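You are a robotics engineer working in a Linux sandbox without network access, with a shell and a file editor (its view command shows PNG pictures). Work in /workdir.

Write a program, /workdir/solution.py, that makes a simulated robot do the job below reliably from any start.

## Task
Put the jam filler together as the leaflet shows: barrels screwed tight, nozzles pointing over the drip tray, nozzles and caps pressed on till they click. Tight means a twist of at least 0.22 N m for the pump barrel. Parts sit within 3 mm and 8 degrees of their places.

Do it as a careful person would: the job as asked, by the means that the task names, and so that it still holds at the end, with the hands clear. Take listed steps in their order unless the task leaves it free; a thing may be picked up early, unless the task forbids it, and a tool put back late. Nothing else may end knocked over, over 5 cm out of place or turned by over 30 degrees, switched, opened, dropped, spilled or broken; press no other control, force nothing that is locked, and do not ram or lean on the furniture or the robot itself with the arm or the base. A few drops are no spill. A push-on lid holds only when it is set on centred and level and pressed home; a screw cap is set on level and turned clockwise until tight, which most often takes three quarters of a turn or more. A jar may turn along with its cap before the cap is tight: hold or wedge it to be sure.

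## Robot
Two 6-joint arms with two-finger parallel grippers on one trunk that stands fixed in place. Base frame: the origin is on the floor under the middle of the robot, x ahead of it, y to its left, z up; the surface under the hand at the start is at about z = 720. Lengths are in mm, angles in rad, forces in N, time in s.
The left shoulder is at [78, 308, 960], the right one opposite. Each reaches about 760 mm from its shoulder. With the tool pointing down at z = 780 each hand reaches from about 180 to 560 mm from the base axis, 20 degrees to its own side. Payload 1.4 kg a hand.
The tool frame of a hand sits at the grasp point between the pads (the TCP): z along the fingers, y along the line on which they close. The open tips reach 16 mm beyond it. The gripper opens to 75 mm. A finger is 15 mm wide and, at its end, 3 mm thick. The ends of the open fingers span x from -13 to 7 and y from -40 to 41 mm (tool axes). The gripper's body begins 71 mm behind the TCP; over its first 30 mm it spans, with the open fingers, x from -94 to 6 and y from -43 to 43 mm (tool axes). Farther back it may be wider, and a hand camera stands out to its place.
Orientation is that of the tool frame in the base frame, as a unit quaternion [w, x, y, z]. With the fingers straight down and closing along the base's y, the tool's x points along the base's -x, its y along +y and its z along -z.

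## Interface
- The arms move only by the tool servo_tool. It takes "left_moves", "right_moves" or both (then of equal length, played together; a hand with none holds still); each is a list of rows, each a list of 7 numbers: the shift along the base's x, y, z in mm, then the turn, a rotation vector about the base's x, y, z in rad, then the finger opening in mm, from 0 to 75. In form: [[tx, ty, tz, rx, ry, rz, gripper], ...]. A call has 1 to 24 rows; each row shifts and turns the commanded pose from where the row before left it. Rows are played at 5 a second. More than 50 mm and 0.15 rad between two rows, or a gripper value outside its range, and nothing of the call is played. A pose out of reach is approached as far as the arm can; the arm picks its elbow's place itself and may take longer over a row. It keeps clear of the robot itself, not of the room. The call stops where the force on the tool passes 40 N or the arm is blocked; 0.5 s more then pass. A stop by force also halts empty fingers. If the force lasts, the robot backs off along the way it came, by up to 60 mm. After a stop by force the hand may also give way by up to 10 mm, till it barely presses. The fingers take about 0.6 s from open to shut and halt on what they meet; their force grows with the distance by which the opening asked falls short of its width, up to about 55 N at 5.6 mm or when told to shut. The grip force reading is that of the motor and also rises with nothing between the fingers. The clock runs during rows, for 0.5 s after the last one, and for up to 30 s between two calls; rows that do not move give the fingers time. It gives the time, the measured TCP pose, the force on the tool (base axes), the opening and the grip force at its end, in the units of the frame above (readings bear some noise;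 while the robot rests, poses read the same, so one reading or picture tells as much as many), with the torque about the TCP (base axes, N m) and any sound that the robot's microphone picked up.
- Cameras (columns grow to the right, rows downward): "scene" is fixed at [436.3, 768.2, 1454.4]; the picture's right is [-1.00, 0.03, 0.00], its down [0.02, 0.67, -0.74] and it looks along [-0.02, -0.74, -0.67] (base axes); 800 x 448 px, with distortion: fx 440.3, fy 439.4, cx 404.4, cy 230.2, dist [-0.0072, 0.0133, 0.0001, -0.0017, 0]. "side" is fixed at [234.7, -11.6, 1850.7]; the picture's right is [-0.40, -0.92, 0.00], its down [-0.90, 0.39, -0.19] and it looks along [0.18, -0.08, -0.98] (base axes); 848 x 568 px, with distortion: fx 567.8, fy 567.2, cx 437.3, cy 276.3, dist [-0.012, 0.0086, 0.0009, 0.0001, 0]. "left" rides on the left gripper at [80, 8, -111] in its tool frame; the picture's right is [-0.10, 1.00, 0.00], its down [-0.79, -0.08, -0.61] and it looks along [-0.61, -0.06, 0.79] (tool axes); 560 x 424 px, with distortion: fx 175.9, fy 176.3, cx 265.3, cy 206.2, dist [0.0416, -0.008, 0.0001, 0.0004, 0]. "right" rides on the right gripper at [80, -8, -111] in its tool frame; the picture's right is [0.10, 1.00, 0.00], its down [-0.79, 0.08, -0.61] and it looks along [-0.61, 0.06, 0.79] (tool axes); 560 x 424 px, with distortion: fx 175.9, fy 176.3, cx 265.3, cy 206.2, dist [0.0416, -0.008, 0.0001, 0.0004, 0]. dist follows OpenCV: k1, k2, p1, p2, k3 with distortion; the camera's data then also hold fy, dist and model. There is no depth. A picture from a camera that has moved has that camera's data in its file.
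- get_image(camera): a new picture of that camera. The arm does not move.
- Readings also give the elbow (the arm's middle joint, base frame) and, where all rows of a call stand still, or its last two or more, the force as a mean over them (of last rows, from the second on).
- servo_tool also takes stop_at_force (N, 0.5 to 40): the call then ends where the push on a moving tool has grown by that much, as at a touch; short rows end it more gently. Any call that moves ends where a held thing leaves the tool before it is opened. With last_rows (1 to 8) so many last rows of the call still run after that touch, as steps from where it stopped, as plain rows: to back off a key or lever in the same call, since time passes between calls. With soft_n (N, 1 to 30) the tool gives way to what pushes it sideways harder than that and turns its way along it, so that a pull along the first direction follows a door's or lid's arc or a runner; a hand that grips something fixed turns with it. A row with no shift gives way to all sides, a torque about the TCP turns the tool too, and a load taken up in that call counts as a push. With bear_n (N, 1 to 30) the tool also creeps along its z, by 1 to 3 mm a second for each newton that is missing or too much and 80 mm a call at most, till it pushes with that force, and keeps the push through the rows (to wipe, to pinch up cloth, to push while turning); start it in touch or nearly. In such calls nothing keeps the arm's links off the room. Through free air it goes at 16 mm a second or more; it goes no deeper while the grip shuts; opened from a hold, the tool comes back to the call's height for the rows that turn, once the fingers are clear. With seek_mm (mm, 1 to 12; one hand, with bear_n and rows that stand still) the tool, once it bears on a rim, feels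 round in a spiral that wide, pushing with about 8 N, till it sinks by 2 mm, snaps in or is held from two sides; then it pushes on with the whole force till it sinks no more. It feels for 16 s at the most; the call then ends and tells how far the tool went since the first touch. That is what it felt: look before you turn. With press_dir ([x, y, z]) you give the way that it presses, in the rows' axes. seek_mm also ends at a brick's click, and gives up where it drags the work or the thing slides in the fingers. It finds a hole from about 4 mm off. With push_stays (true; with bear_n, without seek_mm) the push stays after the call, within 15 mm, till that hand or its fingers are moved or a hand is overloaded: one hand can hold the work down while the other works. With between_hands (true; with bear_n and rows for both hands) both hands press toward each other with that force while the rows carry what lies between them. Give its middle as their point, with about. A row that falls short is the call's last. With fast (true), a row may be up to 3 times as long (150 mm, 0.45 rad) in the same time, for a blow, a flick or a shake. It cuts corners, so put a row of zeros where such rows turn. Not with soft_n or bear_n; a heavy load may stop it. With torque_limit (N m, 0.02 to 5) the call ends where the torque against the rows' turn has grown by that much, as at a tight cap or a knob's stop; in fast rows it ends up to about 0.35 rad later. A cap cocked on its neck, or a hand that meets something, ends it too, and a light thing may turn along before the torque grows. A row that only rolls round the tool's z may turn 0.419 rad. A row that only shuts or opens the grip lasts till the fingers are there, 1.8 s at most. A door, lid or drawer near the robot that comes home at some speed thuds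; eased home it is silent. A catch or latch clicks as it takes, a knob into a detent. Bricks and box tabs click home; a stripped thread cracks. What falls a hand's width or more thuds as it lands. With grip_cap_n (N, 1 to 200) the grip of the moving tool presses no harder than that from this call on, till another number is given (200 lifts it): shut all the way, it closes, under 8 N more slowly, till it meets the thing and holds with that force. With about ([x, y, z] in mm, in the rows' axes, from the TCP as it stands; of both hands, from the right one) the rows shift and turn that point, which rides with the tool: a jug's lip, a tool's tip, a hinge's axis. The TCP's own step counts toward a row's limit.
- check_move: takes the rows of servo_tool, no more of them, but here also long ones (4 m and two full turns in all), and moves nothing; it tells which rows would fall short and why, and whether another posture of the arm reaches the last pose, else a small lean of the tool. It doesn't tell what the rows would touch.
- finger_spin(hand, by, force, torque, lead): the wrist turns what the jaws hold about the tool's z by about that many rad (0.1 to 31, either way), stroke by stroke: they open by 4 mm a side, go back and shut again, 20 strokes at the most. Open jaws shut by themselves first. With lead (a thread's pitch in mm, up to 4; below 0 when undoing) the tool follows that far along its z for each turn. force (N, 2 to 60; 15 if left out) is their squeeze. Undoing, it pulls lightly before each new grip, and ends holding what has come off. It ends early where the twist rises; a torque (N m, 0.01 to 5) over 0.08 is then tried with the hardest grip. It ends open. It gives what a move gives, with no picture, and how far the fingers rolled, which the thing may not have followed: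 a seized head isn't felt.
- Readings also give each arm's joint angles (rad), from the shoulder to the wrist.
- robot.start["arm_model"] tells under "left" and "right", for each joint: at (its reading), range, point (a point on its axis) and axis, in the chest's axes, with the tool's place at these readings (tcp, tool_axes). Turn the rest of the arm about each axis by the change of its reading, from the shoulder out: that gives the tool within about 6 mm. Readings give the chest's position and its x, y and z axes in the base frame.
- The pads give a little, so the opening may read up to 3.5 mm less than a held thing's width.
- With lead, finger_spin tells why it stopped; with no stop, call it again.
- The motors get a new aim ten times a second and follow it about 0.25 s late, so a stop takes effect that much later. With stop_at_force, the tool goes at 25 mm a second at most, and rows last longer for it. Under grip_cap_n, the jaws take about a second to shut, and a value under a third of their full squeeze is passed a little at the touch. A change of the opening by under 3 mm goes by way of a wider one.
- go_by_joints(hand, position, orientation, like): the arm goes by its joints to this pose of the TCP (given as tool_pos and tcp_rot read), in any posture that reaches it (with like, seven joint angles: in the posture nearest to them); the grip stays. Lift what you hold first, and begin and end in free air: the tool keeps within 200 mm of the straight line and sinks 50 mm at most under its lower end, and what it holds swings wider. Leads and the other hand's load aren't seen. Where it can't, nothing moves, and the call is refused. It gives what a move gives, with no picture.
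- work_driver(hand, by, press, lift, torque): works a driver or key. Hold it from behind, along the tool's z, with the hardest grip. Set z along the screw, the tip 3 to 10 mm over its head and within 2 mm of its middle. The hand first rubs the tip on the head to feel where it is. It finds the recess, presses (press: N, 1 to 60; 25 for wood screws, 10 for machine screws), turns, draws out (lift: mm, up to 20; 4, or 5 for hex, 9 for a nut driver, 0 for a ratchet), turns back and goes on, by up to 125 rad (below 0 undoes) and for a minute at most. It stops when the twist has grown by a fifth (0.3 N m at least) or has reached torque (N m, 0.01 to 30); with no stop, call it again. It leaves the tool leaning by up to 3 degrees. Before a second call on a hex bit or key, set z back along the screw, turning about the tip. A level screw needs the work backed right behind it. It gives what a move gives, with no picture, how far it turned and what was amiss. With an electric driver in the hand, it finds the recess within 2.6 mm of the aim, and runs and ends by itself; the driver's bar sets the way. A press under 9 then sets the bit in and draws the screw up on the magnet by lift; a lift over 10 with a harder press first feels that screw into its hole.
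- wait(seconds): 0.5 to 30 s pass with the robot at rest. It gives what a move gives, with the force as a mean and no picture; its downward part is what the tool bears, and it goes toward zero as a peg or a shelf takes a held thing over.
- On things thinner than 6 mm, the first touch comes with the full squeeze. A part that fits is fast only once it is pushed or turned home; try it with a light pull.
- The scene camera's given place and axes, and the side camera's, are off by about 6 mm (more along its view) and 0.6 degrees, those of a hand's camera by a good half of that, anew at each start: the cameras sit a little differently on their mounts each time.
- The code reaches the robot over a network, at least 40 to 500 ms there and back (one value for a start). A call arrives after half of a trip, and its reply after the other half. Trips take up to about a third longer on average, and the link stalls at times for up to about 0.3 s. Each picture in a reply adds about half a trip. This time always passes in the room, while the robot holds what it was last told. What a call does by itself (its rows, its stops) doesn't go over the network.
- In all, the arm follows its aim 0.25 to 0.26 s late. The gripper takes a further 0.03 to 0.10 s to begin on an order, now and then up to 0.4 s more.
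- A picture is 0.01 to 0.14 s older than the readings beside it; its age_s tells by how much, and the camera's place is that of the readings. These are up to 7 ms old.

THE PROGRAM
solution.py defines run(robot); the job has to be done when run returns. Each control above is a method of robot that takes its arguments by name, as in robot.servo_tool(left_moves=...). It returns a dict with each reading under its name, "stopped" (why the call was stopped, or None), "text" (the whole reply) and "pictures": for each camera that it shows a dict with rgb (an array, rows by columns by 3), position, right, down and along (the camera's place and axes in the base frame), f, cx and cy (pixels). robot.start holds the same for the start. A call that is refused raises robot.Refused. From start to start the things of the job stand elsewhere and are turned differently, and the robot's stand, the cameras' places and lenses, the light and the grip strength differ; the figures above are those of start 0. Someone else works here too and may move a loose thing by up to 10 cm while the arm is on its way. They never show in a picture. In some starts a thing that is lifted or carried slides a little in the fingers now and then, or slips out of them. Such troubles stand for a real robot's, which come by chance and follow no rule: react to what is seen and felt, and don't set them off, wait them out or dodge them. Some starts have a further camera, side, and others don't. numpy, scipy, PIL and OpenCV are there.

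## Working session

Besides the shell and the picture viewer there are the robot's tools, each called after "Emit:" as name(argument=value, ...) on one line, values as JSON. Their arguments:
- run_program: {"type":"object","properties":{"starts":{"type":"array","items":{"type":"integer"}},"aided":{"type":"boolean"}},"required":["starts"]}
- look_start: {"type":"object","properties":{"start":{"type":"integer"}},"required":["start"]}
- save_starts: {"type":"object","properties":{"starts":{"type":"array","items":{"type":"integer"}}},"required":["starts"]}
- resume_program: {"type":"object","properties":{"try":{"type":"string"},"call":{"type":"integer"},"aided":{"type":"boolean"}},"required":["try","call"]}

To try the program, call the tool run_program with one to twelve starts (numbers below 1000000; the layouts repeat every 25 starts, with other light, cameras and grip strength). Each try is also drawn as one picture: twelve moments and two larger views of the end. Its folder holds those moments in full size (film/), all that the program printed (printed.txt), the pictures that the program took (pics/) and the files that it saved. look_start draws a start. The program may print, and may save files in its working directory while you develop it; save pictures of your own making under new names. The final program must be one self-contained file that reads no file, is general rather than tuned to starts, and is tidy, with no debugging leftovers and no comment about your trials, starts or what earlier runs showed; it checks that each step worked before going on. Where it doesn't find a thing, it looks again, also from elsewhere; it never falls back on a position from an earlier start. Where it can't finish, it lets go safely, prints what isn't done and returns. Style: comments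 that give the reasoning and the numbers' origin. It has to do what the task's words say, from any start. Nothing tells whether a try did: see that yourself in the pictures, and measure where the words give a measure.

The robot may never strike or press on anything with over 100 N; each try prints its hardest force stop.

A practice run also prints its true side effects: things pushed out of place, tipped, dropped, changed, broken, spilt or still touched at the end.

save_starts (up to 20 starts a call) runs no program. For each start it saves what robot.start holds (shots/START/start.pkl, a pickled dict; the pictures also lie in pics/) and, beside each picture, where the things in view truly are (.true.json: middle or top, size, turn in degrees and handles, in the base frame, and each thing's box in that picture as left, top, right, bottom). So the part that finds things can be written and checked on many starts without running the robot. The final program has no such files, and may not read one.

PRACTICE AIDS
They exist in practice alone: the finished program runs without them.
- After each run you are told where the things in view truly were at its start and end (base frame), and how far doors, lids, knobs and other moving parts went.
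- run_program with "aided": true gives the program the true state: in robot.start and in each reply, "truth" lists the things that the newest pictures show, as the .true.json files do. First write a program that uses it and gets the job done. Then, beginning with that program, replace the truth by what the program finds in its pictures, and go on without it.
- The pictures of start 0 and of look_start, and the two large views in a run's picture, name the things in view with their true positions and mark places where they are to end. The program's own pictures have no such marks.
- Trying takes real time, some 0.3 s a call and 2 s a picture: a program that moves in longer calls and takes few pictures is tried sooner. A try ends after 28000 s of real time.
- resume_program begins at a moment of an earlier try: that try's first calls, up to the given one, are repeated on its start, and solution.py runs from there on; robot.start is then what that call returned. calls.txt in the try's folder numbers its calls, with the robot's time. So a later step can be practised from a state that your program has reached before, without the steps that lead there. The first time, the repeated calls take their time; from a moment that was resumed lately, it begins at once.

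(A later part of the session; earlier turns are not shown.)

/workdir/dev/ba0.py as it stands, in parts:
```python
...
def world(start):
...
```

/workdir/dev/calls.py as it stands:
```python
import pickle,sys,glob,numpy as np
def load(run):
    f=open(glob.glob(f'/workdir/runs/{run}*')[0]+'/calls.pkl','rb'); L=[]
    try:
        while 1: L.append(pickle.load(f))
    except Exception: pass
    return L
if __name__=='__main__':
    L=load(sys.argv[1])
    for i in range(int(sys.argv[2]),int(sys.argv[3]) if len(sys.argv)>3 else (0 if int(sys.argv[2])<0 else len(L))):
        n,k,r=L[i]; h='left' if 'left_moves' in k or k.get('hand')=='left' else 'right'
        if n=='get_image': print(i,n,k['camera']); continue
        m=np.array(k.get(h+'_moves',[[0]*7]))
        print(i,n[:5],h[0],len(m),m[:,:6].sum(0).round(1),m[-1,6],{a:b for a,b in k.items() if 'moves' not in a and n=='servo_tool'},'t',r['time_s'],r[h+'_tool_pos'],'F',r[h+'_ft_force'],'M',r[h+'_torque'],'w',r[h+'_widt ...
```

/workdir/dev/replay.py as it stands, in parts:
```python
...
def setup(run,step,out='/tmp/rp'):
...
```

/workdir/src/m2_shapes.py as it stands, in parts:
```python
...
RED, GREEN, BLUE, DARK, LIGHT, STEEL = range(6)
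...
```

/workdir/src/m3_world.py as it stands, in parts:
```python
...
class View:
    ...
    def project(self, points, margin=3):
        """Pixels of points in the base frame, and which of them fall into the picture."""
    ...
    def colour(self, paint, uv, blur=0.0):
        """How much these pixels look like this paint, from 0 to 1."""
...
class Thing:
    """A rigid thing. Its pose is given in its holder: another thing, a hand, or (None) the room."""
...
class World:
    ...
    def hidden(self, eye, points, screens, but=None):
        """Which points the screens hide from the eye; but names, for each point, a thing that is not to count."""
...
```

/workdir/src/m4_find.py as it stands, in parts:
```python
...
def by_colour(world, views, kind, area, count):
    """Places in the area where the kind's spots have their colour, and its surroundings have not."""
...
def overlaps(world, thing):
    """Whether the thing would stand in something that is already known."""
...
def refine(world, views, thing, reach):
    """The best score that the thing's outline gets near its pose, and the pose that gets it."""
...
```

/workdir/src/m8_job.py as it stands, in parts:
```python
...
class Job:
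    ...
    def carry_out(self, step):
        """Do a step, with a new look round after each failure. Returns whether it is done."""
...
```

```bash
cd /workdir; python - <<'E'
import glob,re,collections
R=collections.defaultdict(list); P=collections.defaultdict(list)
for f in glob.glob('runs/0[23][0-9]_*/log.txt'):
    if int(f[5:8])<23: continue
    for l in open(f):
        if '###' in l: break
        m=re.match(r'(\d+)    find (\w+) (\S+) \[.*?\](.*)',l)
        if m and int(m[1])>10: (R if 'tilt' in m[4] else P)[m[2]].append(float(m[3]))
for k in set(R)|set(P): print(k,len(R[k]),'real',sorted(R[k])[:9],'phantom/unlisted',len(P[k]),sorted(P[k])[-8:])
E
grep -h "enter " runs/0{24,27,29,30}_*/log.txt | awk '{split($4,a,"/"); if(a[2]>0.36) print $3, a[2], "lean"$6, ($0~/tilt/?"real":"PHANTOM")}' | sort | tr '\n' ';' | sed 's/ real;/;/g'; echo; cd dev; cat t35.py | head -20; python calls.py 030_start215 293 297 2>/dev/null | cut -c1-300 | head
```

```text
base 0 real [] phantom/unlisted 2 [0.55, 0.59]
cap 100 real [0.62, 0.64, 0.66, 0.68, 0.7, 0.7, 0.7, 0.7, 0.7] phantom/unlisted 2 [0.29, 0.44]
tray 51 real [0.56, 0.56, 0.57, 0.57, 0.57, 0.57, 0.57, 0.57, 0.57] phantom/unlisted 0 []
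barrel 102 real [0.37, 0.39, 0.43, 0.43, 0.43, 0.43, 0.45, 0.46, 0.46] phantom/unlisted 16 [0.3, 0.3, 0.3, 0.32, 0.33, 0.35, 0.39, 0.39]
bar 51 real [0.62, 0.63, 0.65, 0.65, 0.66, 0.67, 0.67, 0.67, 0.67] phantom/unlisted 0 []
piston 6 real [0.46, 0.47, 0.47, 0.48, 0.52, 0.52] phantom/unlisted 4 [0.19, 0.2, 0.21, 0.22]
ring 1 real [0.79] phantom/unlisted 0 []
valve 5 real [0.48, 0.53, 0.54, 0.58, 0.62] phantom/unlisted 0 []
rack 0 real [] phantom/unlisted 3 [0.51, 0.55, 0.57]
follower 2 real [0.58, 0.59] phantom/unlisted 0 []
bar 0.80 lean93;bar 0.85 lean0;bar 0.88 lean0;bar 0.88 lean0;barrel 0.37 lean93 PHANTOM;barrel 0.37 lean98 PHANTOM;barrel 0.38 lean102 PHANTOM;barrel 0.38 lean106 PHANTOM;barrel 0.39 lean87 PHANTOM;barrel 0.40 lean80 PHANTOM;barrel 0.41 lean107 PHANTOM;barrel 0.41 lean96 PHANTOM;barrel 0.43 lean85 PHANTOM;barrel 0.43 lean89 PHANTOM;barrel 0.48 lean90 PHANTOM;barrel 0.49 lean105 PHANTOM;barrel 0.49 lean92 PHANTOM;barrel 0.54 lean93 PHANTOM;barrel 0.57 lean0;barrel 0.59 lean0;barrel 0.61 lean0;barrel 0.61 lean0;barrel 0.67 lean92 PHANTOM;cap 0.60 lean22 PHANTOM;cap 0.60 lean51 PHANTOM;cap 0.78 lean79;cap 0.83 lean1;nozzle 0.68 lean176 PHANTOM;nozzle 0.80 lean175 PHANTOM;nozzle 0.81 lean176 PHANTOM;nozzle 0.86 lean89 PHANTOM;nozzle 0.91 lean84 PHANTOM;nozzle 0.93 lean81 PHANTOM;nozzle 0.96 lean91 PHANTOM;piston 0.68 lean99;piston 0.69 lean32 PHANTOM;piston 0.75 lean99;piston 0.81 lean91;piston 0.81 lean99;piston 0.82 lean99;piston 0.83 lean98;piston 0.83 lean99;ring 0.89 lean0;ring 0.90 lean0;tray 0.77 lean6;valve 0.69 lean0;valve 0.70 lean0;valve 0.71 lean0;valve 0.72 lean0;valve 0.72 lean0;valve 0.92 lean0;
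from replay import *
run,step=sys.argv[1],int(sys.argv[2]); job,R=setup(run,step)
try: job.carry_out(STEPS[step])
except End as e: print('end',e)
os.system('grep -v "   \\. " log.txt | cut -c1-200 | tail -'+sys.argv[3])
293 get_image left
294 servo l 4 [  0.9   1.5 -16.5   0.   -0.    0. ] 32.2 {} t 468.6 [305.5, 368.7, 751.0] F [0.0, 0.6, 1.3] M [-0.04, 0.04, -0.04] w 32.4 0.0  
295 servo l 1 [0. 0. 0. 0. 0. 0.] 0.0 {'grip_cap_n': 200} t 469.6 [305.8, 369.4, 751.6] F [1.0, 1.3, 4.8] M [-0.06, 0.09, 0.0] w 12.1 53.9 stopped in row 1 (left hand): the force on the tool passed its limit at 40 N (the readings are from after the  
296 servo l 3 [-0.2 -0.1 45.9 -0.  -0.  -0. ] 0.0 {} t 470.9 [308.9, 371.3, 796.8] F [-0.2, -0.5, -1.4] M [0.0, -0.02, 0.01] w 12.1 54.3  
```

```bash
cd /workdir/dev; export OMP_NUM_THREADS=1 OPENBLAS_NUM_THREADS=1; cat > t53.py <<'E'
from replay import *
import m7_sight,m4_find
job,R=setup(sys.argv[1],0)
orig=m7_sight.candidates
def cand(world,views,kind,area,count):
    if kind=='cap':
        for pose,c in by_colour(world,views,kind,area,14): print(pose[:2,3],'colour %.2f'%c,'edges %.2f'%refine(world,views,Thing(kind,pose),9)[0],overlaps(world,Thing(kind,pose)))
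        p=np.array([[510,431,731.]]); print([(v.hand,bool(v.project(p)[1][0]),bool(world.hidden(v.pose[:3,3],p,world.things+v.robot)[0]),v.colour(DARK,v.project(p)[0]).round(2)[0]) for v in views])
        raise SystemExit
    return orig(world,views,kind,area,count)
m7_sight.candidates=cand
job.carry_out(STEPS[0])
E
python t53.py 030_start215 2>&1 | tail -18; grep -n "def colour" -A22 ../src/m3_world.py | cut -c1-150
```

```text
[304. -21.] colour 0.93 edges 0.76 False
[577. -96.] colour 0.76 edges 0.17 True
[ 583. -150.] colour 0.73 edges 0.11 True
[ 364. -159.] colour 0.70 edges 0.50 True
[484. 696.] colour 0.69 edges 0.29 False
[472.   9.] colour 0.69 edges 0.24 True
[ 550. -114.] colour 0.67 edges 0.20 True
[ 334. -174.] colour 0.67 edges 0.37 True
[487. -78.] colour 0.66 edges 0.29 True
[319. -72.] colour 0.66 edges 0.35 True
[706.   3.] colour 0.65 edges 0.31 False
[ 484. -183.] colour 0.65 edges 0.26 True
[292. -84.] colour 0.65 edges 0.40 False
[ 508. -195.] colour 0.63 edges 0.23 True
[(None, True, False, np.float32(1.0)), ('left', True, True, np.float32(1.0)), ('left', True, False, np.float32(1.0)), ('left', False, False, np.float32(0.0)), ('left', False, False, np.float32(0.0)), ('left', True, False, np.float32(1.0)), ('right', True, False, np.float32(0.0)), ('right', True, False, np.float32(0.0)), ('right', False, False, np.float32(0.0)), ('right', False, False, np.float32(0.0))]
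68:    def colour(self, paint, uv, blur=0.0):
69-        """How much these pixels look like this paint, from 0 to 1."""
70-        if ("colour", paint, blur) not in self.maps:
71-            top = self.image.max(2)
72-            if paint == DARK:
73-                amount = (0.65 - top - np.ptp(self.image, axis=2)) * 5
74-            else:
75-                amount = (self.lead(paint) / (top + 0.15) - 0.12) * (3, 5, 6)[paint]
76-            amount = (np.clip(amount, 0, 1) * 255).astype(np.uint8)
77-            self.maps["colour", paint, blur] = cv2.GaussianBlur(amount, (0, 0), blur) if blur else amount
78-        return lookup(self.maps["colour", paint, blur], uv) / np.float32(255)
79-
80-    def slopes(self, paint, uv):
81-        """The picture's blurred gradient at these pixels, in the direction of this paint."""
82-        key = "slopes", min(paint, DARK)
83-        if key not in self.maps:
84-            shade = 1.5 * self.lead(paint) if paint < DARK else self.image @ PAINTS[DARK]
85-            shade = cv2.GaussianBlur(shade, (0, 0), 0.8)
86-            self.maps[key] = np.dstack([cv2.Sobel(shade, -1, *d, scale=500) for d in ((1, 0), (0, 1))]).astype(np.int16)
87-        return lookup(self.maps[key], uv) / np.float32(-4000 if paint == LIGHT else 4000)
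88-
89-    def nearest_edges(self, uv, normal, paint, spread):
90-        """Along each normal, the offset (px) and steepness of the likeliest edge of that paint."""
```

```bash
cd /workdir; grep -A400 "### 1 nozzle" runs/030_start216/log.txt | grep -B400 -m1 "cp 3" | grep -v '^[0-9]*      \.\|    home' | cut -c1-190; for f in runs/030*/log.txt; do grep -A60 "follower .* tilt" $f | grep -B60 -m1 "cp 16" | grep "aimed\|lowered\|rested\|left " | sed -E 's/^[0-9]+ +([a-z])[a-z]+ .*off\[ *([^]]*)\] z([0-9.]+) lean\[ *([^]]*)\].*\| (d\[[^]]*\])?.*/\1(\2)z\3/' | tr -s ' ' | tr '\n' ' '; echo ${f:14:3}; done
```

```text
54 ### 1 nozzle right tilt 30 cost 0.9 at [ 530.  -226.   729.8] lean 0 
64    out of rack [ 0.3  1.  -1.8] 0.79/88 [-0.2 -0.  -0.1  0.   0.9 -0.1]
67   brought t111 off[-0. -0.] z85.0 lean[0.2 0.1] yaw0.9 part 36/0.80 filler 0.79/188 L0 F[0.7, -0.2, 1.5] w19.6  | 
72   by hand t116 off[0.8 0.1] z63.1 lean[-0.3 -0.2] yaw-0.1 part 25/0.88 filler 0.80/167 L0 F[-0.4, -0.8, 0.9] w19.6  | 
73   aimed t118 off[ 0.2 -0.4] z63.8 lean[0.1 0.2] yaw0.1 part 25/0.88 filler 0.80/167 L0 F[-0.7, -0.8, 0.1] w19.6  | 
75   pushed t120 off[-0.5 -0.6] z51.4 lean[0.1 0.3] yaw0.0 part 25/0.88 filler 0.80/167 L0 F[-1.1, -2.2, 5.9] w19.6  | 
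76   pressed 14 t123 off[-0.2 -0.2] z44.6 lean[0.1 0.3] yaw0.0 part 25/0.88 filler 0.80/167 L0 F[-3.2, -4.4, 16.3] w19.6 snap | 
81   left 33/0.77 t127 off[-0.1 -0.3] z46.3 lean[-0.1 -0.1] yaw-0.4 part 33/0.82 filler 0.79/218 L0   | 
81 == cp 2
81 ### 2 nozzle left tilt 35 cost 1.0 at [ 518.1 -117.2  729.9] lean 0 
95    out of rack [ 2.  -0.4 -2.2] 0.60/60 [-2.1  0.6 -0.4 -0.3 -3.4  2. ]
97   brought t157 off[ 1.6 -0.6] z83.1 lean[ 0.1 -0.3] yaw0.3 part 36/0.83 filler 0.85/228 L0 F[-0.2, 0.6, 0.9] w19.4  | d[0.7 0.3] z83 tilt4
102   by hand t162 off[1.3 0.9] z62.2 lean[ 0.2 -0.2] yaw0.2 part 35/0.75 filler 0.87/204 L0 F[0.7, -0.1, 1.9] w19.4  | d[-0.   0.7] z62 tilt4
103   aimed t164 off[0.2 0.5] z62.5 lean[ 0.1 -0. ] yaw0.3 part 35/0.75 filler 0.87/204 L0 F[1.5, -0.2, 2.4] w19.4  | d[1.1 1.2] z61 tilt3
104   pushed t165 off[ 0.3 -1.8] z53.4 lean[-0.1  0.4] yaw0.0 part 35/0.75 filler 0.87/204 L0 F[-0.8, 1.2, 4.2] w19.4  | d[1.1 2.2] z53 tilt3
105   pressed 14 t168 off[ 0.1 -1.5] z46.7 lean[-0.1  0.4] yaw0.0 part 35/0.75 filler 0.87/204 L0 F[-4.2, 3.1, 13.1] w19.4 snap | d[1.3 1.9] z47 tilt3
110   left 45/0.88 t172 off[-0.2  0.5] z47.0 lean[-0.6  0.6] yaw-2.1 part 45/0.92 filler 0.88/263 L0   | d[ 2.  -0.8] z47 tilt2
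110 == cp 3
a(0.1 -0.5)z21.3 l(-1.2 0.1)z10.9 r(-0.7 -0.5)z10.5 l(1.8 -0.4)z10.3 a(0.3 0.2)z167.7 l(1.2 1.1)z99.1 r(1.6 2.3)z99.8 l(-0.2 0.3)z91.5 202
a(0.1 0.1)z21.6 l(-0.1 0.1)z10.7 r(0.3 0.1)z11.0 l(-0.1 -0.8)z10.9 a(-0.1 -0.5)z62.9 a(0.1 -0.5)z167.0 l(1. -0.6)z96.0 r(0.8 0. )z94.5 l(-0.1 -0.7)z90.2 205
36 stop stopped in row 8 (right hand): the held thing left the tool; the commanded pose is now the a(-0.1 -0.6)z165.8 l(2.5 -0.2)z99.2 r(3.8 0.7)z100.7 l(-0. -0.1)z91.0 l(-0.1 -0.1)z91.0 208
a(-0.7 0.2)z20.3 l(-0.1 -1.4)z10.8 r(-0.2 -1.9)z11.4 l(-0.1 -1.1)z11.2 688 ### 15 follower left tilt 30 cost 0.7 at [ 386.9 -129. 720.4] lean 0  a(0.4 0.2)z166.1 l(1.3 -1.5)z98.0 r(2.4 -1.7)z97.4 l(-0.3 0.1)z91.9 209
a(-0.4 0.3)z21.6 l(0.4 0.4)z10.2 r(2.6 0.9)z10.4 l(0.5 -0.7)z11.6 a(0. -0.6)z166.8 l(2.2 1.6)z97.7 r(1.1 0.8)z96.1 l(-0.5 -0.3)z91.8 211
a(-0.7 -0.6)z20.0 l(-0.4 0.2)z10.9 r(-0. -0.4)z10.2 l(0.9 -2.3)z12.4 58 ### 1 nozzle left tilt 30 cost 0.7 at [518.7 -38.1 729.4] lean 1  63 gone? left piston 63/0.22 0.59 d[-0.1 2.3] z0 tilt0 672 ### 15 follower left tilt 25 cost 0.5 at [370.5 -78.1 720.8] lean 0  a(0.6 0.2)z167.8 l(0.7 0.3)z96.9 r(1.9 0.3)z96.7 l(-0. 0.6)z90.8 214
215
a(0.2 -0.4)z21.5 l(-0.6 -0.1)z11.0 r(0.6 0.1)z11.1 l(0.2 -0.1)z10.6 650 ### 15 follower left tilt 30 cost 0.7 at [ 352.1 -134.2 721. ] lean 0  a(-0. -0.)z167.8 l(0.8 -0.7)z96.6 r(2.5 0. )z97.3 l(-0.1 0.9)z92.1 216
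a(-0.3 0.4)z21.4 l(-0.4 -0.3)z11.0 r(0.6 -0.8)z10.8 l(0.6 -0.8)z10.7 a(0.1 0.7)z167.5 l(1.7 1.7)z99.4 r(2.7 2.4)z99.6 l(-0.5 -0.3)z92.2 218
a(-0.4 0.2)z21.0 l(0.5 0.5)z10.6 r(0. 0.4)z10.3 l(-0.9 0.6)z10.4 a(0.6 -0.1)z166.7 l(0.1 0.7)z96.4 r(0.9 0.1)z96.9 l(0.1 -1.8)z92.0 219
a(0. 0.3)z22.3 l(-2.1 -0.2)z11.7 r(-0.4 -0.8)z11.3 l(0.7 0.8)z9.6 a(-0.7 -1.5)z161.9 l(1.8 0.6)z96.9 r(1.9 0.1)z94.3 l(0.1 -0.2)z91.2 l(-0. -1.1)z91.4 222
a(0.1 -0.5)z20.2 l(0.3 0.8)z13.2 r(0.1 1.3)z15.2 a(-0.1 -0.4)z20.8 l(0.7 -0.7)z10.8 r(1.3 -1.1)z11.5 l(0.6 -0.8)z11.4 a(0.3 -0.3)z166.8 l(1.7 0.4)z97.2 r(2.6 1.4)z97.2 l(-0.1 -0.4)z91.2 224
```

```bash
cd /workdir; ls; wc -l src/*.py; cat solution.py | head -40
```

```text
built028.py
dev
pics
runs
shots
solution.py
src
src018
src020
src023
src024
src026
src027
start0
   145 src/m1_kin.py
   322 src/m2_shapes.py
   496 src/m3_world.py
   262 src/m4_find.py
   323 src/m5_plan.py
   195 src/m6_arms.py
   347 src/m7_sight.py
   436 src/m8_job.py
  2526 total
import sys; sys.path[:0]=['/workdir/src','/workdir/dev']
from rig import *
cv2.setNumThreads(1)
def run(robot):
    job=Job(Tap(robot)); job.run(); job.arms.robot.log('END',len(job.fitted),'cpu',time.process_time())
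```

```bash
cd /workdir; cat src/m7_sight.py
```

```text
from m6_arms import *  #DEV


# --------------------------------------------------------------------------
# Keeping track of things
# --------------------------------------------------------------------------

# What the leaflet lists, with base and rack; the most telling first, since known things hide and rule out others.
COUNT = {"base": 1, "lid": 1, "follower": 1, "rack": 1, "ring": 2, "piston": 2, "valve": 2,
         "bar": 1, "tray": 1, "cap": 2, "barrel": 2, "hopper": 1, "nozzle": 2}
LANDMARKS = list(COUNT)[:7]                     # these show well enough in the scene camera alone
RACKED = [("hopper", shift(0, 0, 8))] + [("nozzle", shift(*at, 10)) for at in NOZZLE_HOLDERS]
WORKPLACE = (380.0, 680.0, -250.0, 300.0)       # where both arms could work on the base

# Tool poses (x, y, z, heading, tilt) from which a hand's camera overlooks the near and the far part of the table.
VANTAGES = {"left": ((340, 330, 960, 0, -0.1), (440, 400, 925, 0.35, 0.15), (610, 340, 920, 0, 0.5),
                     (590, 110, 920, -0.35, 0.55), (430, 110, 925, -0.3, 0.15)),
            "right": ((340, -280, 960, 0, -0.1), (430, -110, 935, 0.35, 0.15), (590, -120, 930, 0.3, 0.55),
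                      (430, -340, 930, -0.3, 0.1))}
STANDING = np.array([1, 1, 0.3, 0.003, 0.003, 0.02])    # how well the pose of a thing on the table is known
SEATED = np.array([1, 1, 2, 0.02, 0.02, 0.03])          # that of a part just let go in its place
FALLEN = np.array([3, 3, 3, 0.08, 0.08, 0.08])          # and that of one that lies any way


def settled(kind, pose):
    """The pose of a thing that lies, and how well it is known: better for a round one on the bare table."""
    middle = SHAPES[kind].ball[0]
    for roll in LYING.get(kind, ()) if kind in ROUND else ():
        rest = on_table(*apply(pose, middle)[:2], np.arctan2(pose[0, 2], -pose[1, 2])) @ laid(kind, turn(0, roll))
        if abs(lean_of(pose) - roll) < 0.2 and norm(apply(rest, middle) - apply(pose, middle)) < 4:
            return rest, STANDING * (3, 3, 2, 3, 3, 4)
    return pose, FALLEN


class Sight:
    def __init__(self, arms):
        self.arms, self.world = arms, arms.world
        self.base = None
        self.queried = set()        # the loose things that have once been taken for moved
        self.hunted = []            # the places where a hunt has ended
        self.seen = {}  #DEV
        for hand in HANDS:
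            self.find_mount(hand, arms.robot.start["pictures"][hand])

    def find_mount(self, hand, picture):
        """A hand's camera may sit too far off its nominal place for the fingers' edges to be matched at once."""
        world = self.world
        view = world.new_view(hand, picture)
        gripper = [part for part in view.robot if part.holder == hand]
        shifts = cube(13, 1)
        score = sum(edge_scores(world, [view], part, -shifts @ world.tool(hand)[:3, :3].T) for part in gripper)
        slot = world.arm_slot[hand][MOUNT][:3]
        world.errors[hand][MOUNT][:3], world.cov[slot, slot] = shifts[score.argmax()], 1.2 ** 2
        world.correct(np.zeros(len(world.cov)), view)
        world.fit(view, gripper)
        self.arms.robot.log("   mount", hand, shifts[score.argmax()], world.errors[hand][MOUNT][:3])  #DEV

    def tell(self, part):  #DEV
        return "part %.0f/%.2f filler %.2f/%.0f L%d" % (*self.seen.get(part, (0, 0)), *agreement(self.seen, self.world.family(self.base)), self.world.level)  #DEV

    def known(self, kind):
        return [t for t in self.world.things if t.kind == kind]

    def missing(self):
        return [kind for kind in COUNT if len(self.known(kind)) < COUNT[kind]]

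    def loose(self):
        return [t for t in self.world.things if t.kind in COUNT and t.kind not in FIXTURES
                and not t.fitted and t.holder not in HANDS]

    # ---- the whole table

    def search(self, views, kinds, least, spread):
        """Look for the missing things of these kinds, and enter those that score more than least.
        Everything is matched against the base, so that has to be beyond doubt."""
        world = self.world
        for kind in kinds:
            wanted = COUNT[kind] - len(self.known(kind))
            area = WORKPLACE if kind == "base" else REACHABLE
            for score, pose in candidates(world, views, kind, area, wanted) if wanted else ():
                thing = Thing(kind, pose)
                if kind in self.missing() and not overlaps(world, thing): self.arms.robot.log(f"   find {kind} {score:.2f}", pose[:2, 3], self.arms.robot.true(kind, pose))  #DEV
                if score > (0.42 if kind == "base" else least) and kind in self.missing() and not overlaps(world, thing):
                    world.put(thing, None, pose, STANDING * (spread, spread, 1, 1, 1, 2))
                    if kind == "rack":
                        for name, place in RACKED:
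                            if name in self.missing():
                                world.put(Thing(name, None), thing, place, [0.7, 0.7, 0.5, 0.01, 0.01, 0.03])
                    for view in views:
                        world.fit(view, world.family(thing))

    def trace(self, views, fixture):
        """Base and rack stand loose too. Find one anew, with all that it carries, if it isn't where it was."""
        world, family = self.world, self.world.family(fixture)
        here = edge_scores(world, views, fixture)[0]
        self.arms.robot.log(f"   trace {fixture.kind} {here:.2f}")  #DEV
        if here < 0.45:
            world.things = [t for t in world.things if t not in family]
            rough = by_edges(world, views, fixture.kind, around(fixture.pose, 120), 4,
                             turn(2, yaw_of(fixture.pose) + np.radians(range(-15, 16, 3))))
            world.things += family
            old, best = fixture.pose, (here + 0.05, fixture.pose)
            for pose, _ in rough:
                fixture.pose = pose
                best = max(best, refine(world, views, fixture, 9), key=lambda b: b[0])
            fixture.pose = best[1]
            self.arms.robot.log(f"   traced {fixture.kind} {best[0]:.2f}", between(old, best[1]))  #DEV
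            if fixture.pose is not old:
                world.put(fixture, None, fixture.pose, STANDING * (3, 3, 1, 1, 1, 1))
                for view in views:
                    world.fit(view, family)

    def evidence(self, views, thing):
        """How much of a thing the views should show (in 4 px of edge), and how well they do, from 0 to 1."""
        world = self.world
        edges = [world.edges(view, [thing]) for view in views]
        due, steel = sum(e.weight.sum() for e in edges), sum(e.weight @ (e.paint == STEEL) for e in edges)
        if thing.kind == "valve" and thing.holder is not None:
            # Down in its neck a valve shows only the top of its knob; higher up it would cover the rim.
            knob, rim = (colour_votes(world, views, GREEN, apply(world.pose(thing), circle(r, z, 12)))
                         for r, z in ((3.5, 20), (14.5, 21.5)))
            self.arms.robot.log("   valve", knob.mean().round(2), np.sort(rim)[-3:].mean().round(2))  #DEV
            return due, knob.mean() - np.sort(rim)[-3:].mean()
        # Steel mirrors what is round it, so its outline is a third fainter than a painted one.
        faint = 1 - 0.33 * STEEL_WORTH * steel / (due - (1 - STEEL_WORTH) * steel + 1e-6)
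        return due, edge_scores(world, views, thing)[0] * (due + 6) / (due + 1e-6) / faint

    def weed(self, views):
        """Forget what the views don't show where it was."""
        for fixture in self.known("base") + self.known("rack"):
            self.trace(views, fixture)
        for thing in self.loose():
            due, score = self.evidence(views, thing)
            if score < 0.42: self.arms.robot.log(f"   weak {thing.kind} {due:.0f}/{score:.2f}", self.arms.robot.true(thing.kind, self.world.pose(thing)))  #DEV
            if due > 8 and score < 0.33:
                self.world.forget(thing)

    def revise(self, views, sockets):
        """Look for what is missing: first in the sockets (kind, fixture and pose on it) that it may have dropped into."""
        world = self.world
        self.weed(views)
        for kind, fixture, pose in sockets + [(kind, rack, pose) for rack in self.known("rack") for kind, pose in RACKED]:
            thing = Thing(kind, pose, fixture)
            if kind in self.missing() and not any(norm((world.pose(t) - world.pose(thing))[:3, 3]) < 15 for t in self.known(kind)):
                self.enter(views, thing, SEATED)
        self.search(views, FIXTURES, 0.4, 5)
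        # What has fallen comes first, since it may hide what only seems to be gone.
        for kind in [socket[0] for socket in sockets[:1]] + [k for k in COUNT if not sockets or k != sockets[0][0]]:
            while kind in self.missing() and kind not in FIXTURES and self.hunt(views, kind):
                pass

    def enter(self, views, thing, spread):
        """Enter a thing into the model if, once fitted, the views bear it out."""
        world, lost = self.world, dict(self.world.lost)
        world.put(thing, thing.holder, thing.pose, spread)
        for view in views:
            world.fit(view, [thing])
        due, score = self.evidence(views, thing)
        self.arms.robot.log(f"   enter {thing.kind} {due:.0f}/{score:.2f} lean {np.degrees(lean_of(world.pose(thing))):.0f}", apply(world.pose(thing), thing.shape.ball[0]), self.arms.robot.true(thing.kind, self.world.pose(thing)))  #DEV
        if due < 8 or score < 0.42:
            world.forget(thing)
            world.lost = lost
        return thing in world.things

    def hunt(self, views, kind):
        """Go and look closely at the likeliest places for a missing thing. Returns whether it is found."""
        world, shape = self.world, SHAPES[kind]
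        self.arms.robot.keep(world, views, kind)  #DEV
        # If the thing is missing again, what was found before may have been the table's edge or a shadow.
        found = sorted(suspects(world, views, kind), key=lambda p: sum(norm(p - old) < 30 for old in self.hunted) > 1)
        self.arms.robot.log("   suspects", kind, [p.round().tolist() for p in found[:5]])  #DEV
        for core in found[:4]:
            # The fingers stay over the height that the thing would have if it stood.
            point = core + UP * max(shape.corners[:, 2].max() - shape.core[2] - 25, 10)
            for hand, way in close_ups(world, point):
                self.overlook(views, hand, way)
            near = best_views(world, views, core, 3)
            standing = [f for f in candidates(world, near, kind, around(shift(core), 20), 1) if not overlaps(world, Thing(kind, f[1]))]
            score, pose = any_way_up(world, near, kind, core)
            self.arms.robot.keep(world, views, kind, core)  #DEV
            self.arms.robot.log(f"   close {kind} fallen {score:.2f} standing", [round(float(s), 2) for s, _ in standing[:1]])  #DEV
            # With more ways to turn, a fallen pose always fits a little better.
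            if standing and standing[0][0] > score - 0.06:
                pose, spread = standing[0][1], STANDING * (3, 3, 1, 1, 1, 2)
            else:
                pose, spread = settled(kind, pose)
            if score > 0.25 and self.enter(near, Thing(kind, pose), spread):
                self.hunted.append(core)
                return True
        return False

    def vantages(self, near):
        poses = [(hand, shift(v[:3]) @ tool(*v[3:])) for hand in HANDS for v in VANTAGES[hand]]
        if near is not None:
            poses.sort(key=lambda p: norm(p[1][:2, 3] + (20, 0) - near[:2]))
            poses = sorted(poses[:3], key=lambda p: p[0]) + sorted(poses[3:], key=lambda p: p[0])
        return poses

    def overlook(self, views, hand, pose):
        """Add a picture from there to the views."""
        self.arms.travel(hand, pose)
        view = self.arms.picture(hand)
        if self.world.take_in(view, anew=True) or self.base:
            self.world.keep_view(view)
            views.append(view)
        self.arms.robot.log("   vantage", hand, pose[:3, 3], self.world.level, views[-1] is view)  #DEV

    def survey(self, near, sockets):
        """Look the table over, with the scene camera and then from each vantage. If the trouble was near some
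        point, the three nearest come first and may do."""
        arms, world = self.arms, self.world
        for hand in HANDS:
            arms.park(hand)
        views = [arms.picture("scene")]
        try:
            if self.base:
                world.take_in(views[0])
            else:
                self.search(views, LANDMARKS, 0.3, 25)
            for i, (hand, pose) in enumerate(self.vantages(near)):
                self.overlook(views, hand, overhead(world, hand, pose, world.load(hand)))
                if near is not None and i == 2:
                    self.revise(views, sockets)
                    if not self.missing():
                        return
            if not self.base:
                self.take_stock(views)
            if self.base:
                self.revise(views, sockets)
        finally:
            for view in views:
                world.drop_slot(view)

    def glance(self, hand, near):
        """A hand that holds a part keeps over the middle of the table, so that nothing can fall off it.
        It only sees whether things are still there, from its two nearest vantages."""
        world, views = self.world, []
        try:
            for pose in [pose for owner, pose in self.vantages(near) if owner == hand][:2]:
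                self.overlook(views, hand, overhead(world, hand, pose, world.load(hand)))
            views.append(self.arms.picture("scene"))
            world.take_in(views[-1])
            self.weed(views)
        finally:
            for view in views:
                world.drop_slot(view)

    def take_stock(self, views):
        """At first everything stands upright on the table. What was found in the scene camera alone is checked."""
        self.weed(views)
        self.search(views, COUNT, 0.4, 5)
        if self.known("base"):
            self.base = self.known("base")[0]
            self.world.things.append(Thing("room", self.base.pose))
        self.world.lost.clear()

    # ---- close by

    def look(self, camera):
        """Take a picture in. Returns it, and for each thing how much outline is due and the share found."""
        world, view = self.world, self.arms.picture(camera)
        held = view.hand and self.world.load(camera)
        seen = world.take_in(view)
        if seen is None: self.arms.robot.log("   no match", camera)  #DEV
        if seen is None:
            seen = world.fit(view, [held]) if held else {}
        if held and seen[held][1] < 0.7 and seen[held][0] > 11:        # of less, any pose may fit by chance
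            self.reseat(view, seen, held)
        if view.slot is not None:
            world.drop_slot(view)
        self.seen = seen  #DEV
        return view, seen

    def try_pose(self, view, seen, thing, pose, spread, pivot=None, gain=0.1):
        """Try another pose in its holder for a thing, and keep it if that much more of the outline is found."""
        world, (was_due, was_found) = self.world, seen.get(thing, (0, 0))
        before = world.snapshot()
        old = thing.pose  #DEV
        thing.pose = pose
        world.doubt(thing, spread, pivot)
        due, found = world.fit(view, [thing])[thing]
        if found > max(0.5, was_found + gain) and due > 0.7 * was_due:
            self.arms.robot.log(f"   {'SLID' if pivot is not None else 'SHIFTED'} {thing.kind} {was_due:.0f}/{was_found:.2f}>{due:.0f}/{found:.2f}", between(old, thing.pose) * (1, 1, 1, 57, 57, 57), self.arms.robot.true(thing.kind, world.pose(thing)))  #DEV
            seen[thing] = due, found
        else:
            world.restore(before, view)

    def reseat(self, view, seen, part):
        """Find a held part anew if it has slid in the fingers: along the pads, or about the line they close on."""
        world, old = self.world, part.pose
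        steps = np.arange(-8, 9) * 1.5
        slides = grid(steps, steps).reshape(-1, 3)[:, (0, 2, 1)]
        offsets = slides @ world.tool(part.holder)[:3, :3].T
        best = edge_scores(world, [view], part)[0] + 0.04, old
        for pitch in np.radians(range(-24, 25, 6)):
            part.pose = shift(FINGERTIPS) @ turn(1, pitch) @ shift(-FINGERTIPS) @ old
            score = edge_scores(world, [view], part, offsets) - 0.003 * norm(slides) - 0.1 * abs(pitch)
            best = max(best, (score.max(), shift(slides[score.argmax()]) @ part.pose), key=lambda b: b[0])
        part.pose = old
        if best[1] is not old:
            # Its weight may draw it a little way down; any other slide takes a knock, and better proof.
            step = between(world.pose(part), world.tool(part.holder) @ best[1])
            sagged = step[2] < -1 and norm(step[3:]) < 0.15
            self.try_pose(view, seen, part, best[1], [2, 0.4, 2, 0.01, 0.06, 0.01], FINGERTIPS, 0.1 if sagged else 0.2)

    def touched(self, held=None):
        """After a touch the base, which stands loose, may have slid, and so may a part in the fingers."""
        self.world.doubt(self.base, [0.7, 0.7, 0, 0, 0, 0.005])
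        if held:
            self.world.doubt(held, [0.7, 0.2, 0.7, 0.01, 0.03, 0.01], FINGERTIPS)

    def confirm(self, hand, part):
        """Make sure, as far as it shows, that a loose part is where the hand is about to take it."""
        world = self.world
        world.doubt(part, STANDING * (1, 1, 0, 0, 0, 0.5))
        view, seen = self.look(hand)
        score, pose = refine(world, [view], part, 24)
        if score > edge_scores(world, [view], part)[0] + 0.08 or doubtful(seen, [part], 0.6, 8):
            self.try_pose(view, seen, part, inv(world.pose(part.holder)) @ pose, STANDING * (3, 3, 1, 1, 1, 2))
        if agreement(seen, [part])[0] < 0.5: self.arms.robot.log("  LOW", part.kind, self.tell(part), f"refined {score:.2f}", between(world.pose(part), pose)[:2], self.arms.robot.true(part.kind, pose))  #DEV
        if not seen or doubtful(seen, [part], 0.42, 8):
            if part.holder is None:
                world.forget(part)
            raise Trouble(f"the {part.kind} isn't where it was")
        return view, seen

    def check_table(self, view, seen):
        """Make sure that nothing loose in the picture has been moved, since it might now be in the way."""
        for thing in self.loose():
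            if thing not in self.queried and doubtful(seen, [thing], 0.25, 10):
                score = refine(self.world, [view], thing, 9)[0]
                self.arms.robot.log("   gone?", view.hand, thing.kind, "%.0f/%.2f" % seen[thing], f"{score:.2f}", self.arms.robot.true(thing.kind, self.world.pose(thing)))  #DEV
                if score < 0.28:
                    self.queried.add(thing)
                    raise Trouble(f"the {thing.kind} isn't where it was")

    def check_hold(self, hand, part):
        """See how the part sits in the fingers. Returns what was seen."""
        self.world.doubt(part, [0.2, 0.05, 0.2, 0.002, 0.01, 0.002], FINGERTIPS)
        seen = self.look(hand)[1]
        if agreement(seen, [part])[0] < 0.5: self.arms.robot.log("  LOW held", part.kind, self.tell(part), self.arms.robot.true(part.kind, self.world.pose(part)))  #DEV
        return seen

    def check_filler(self, seen):
        """Make sure that the filler is where it is thought to be."""
        if agreement(seen, self.world.family(self.base))[0] < 0.35:
            raise Trouble("the filler isn't where it was")
```

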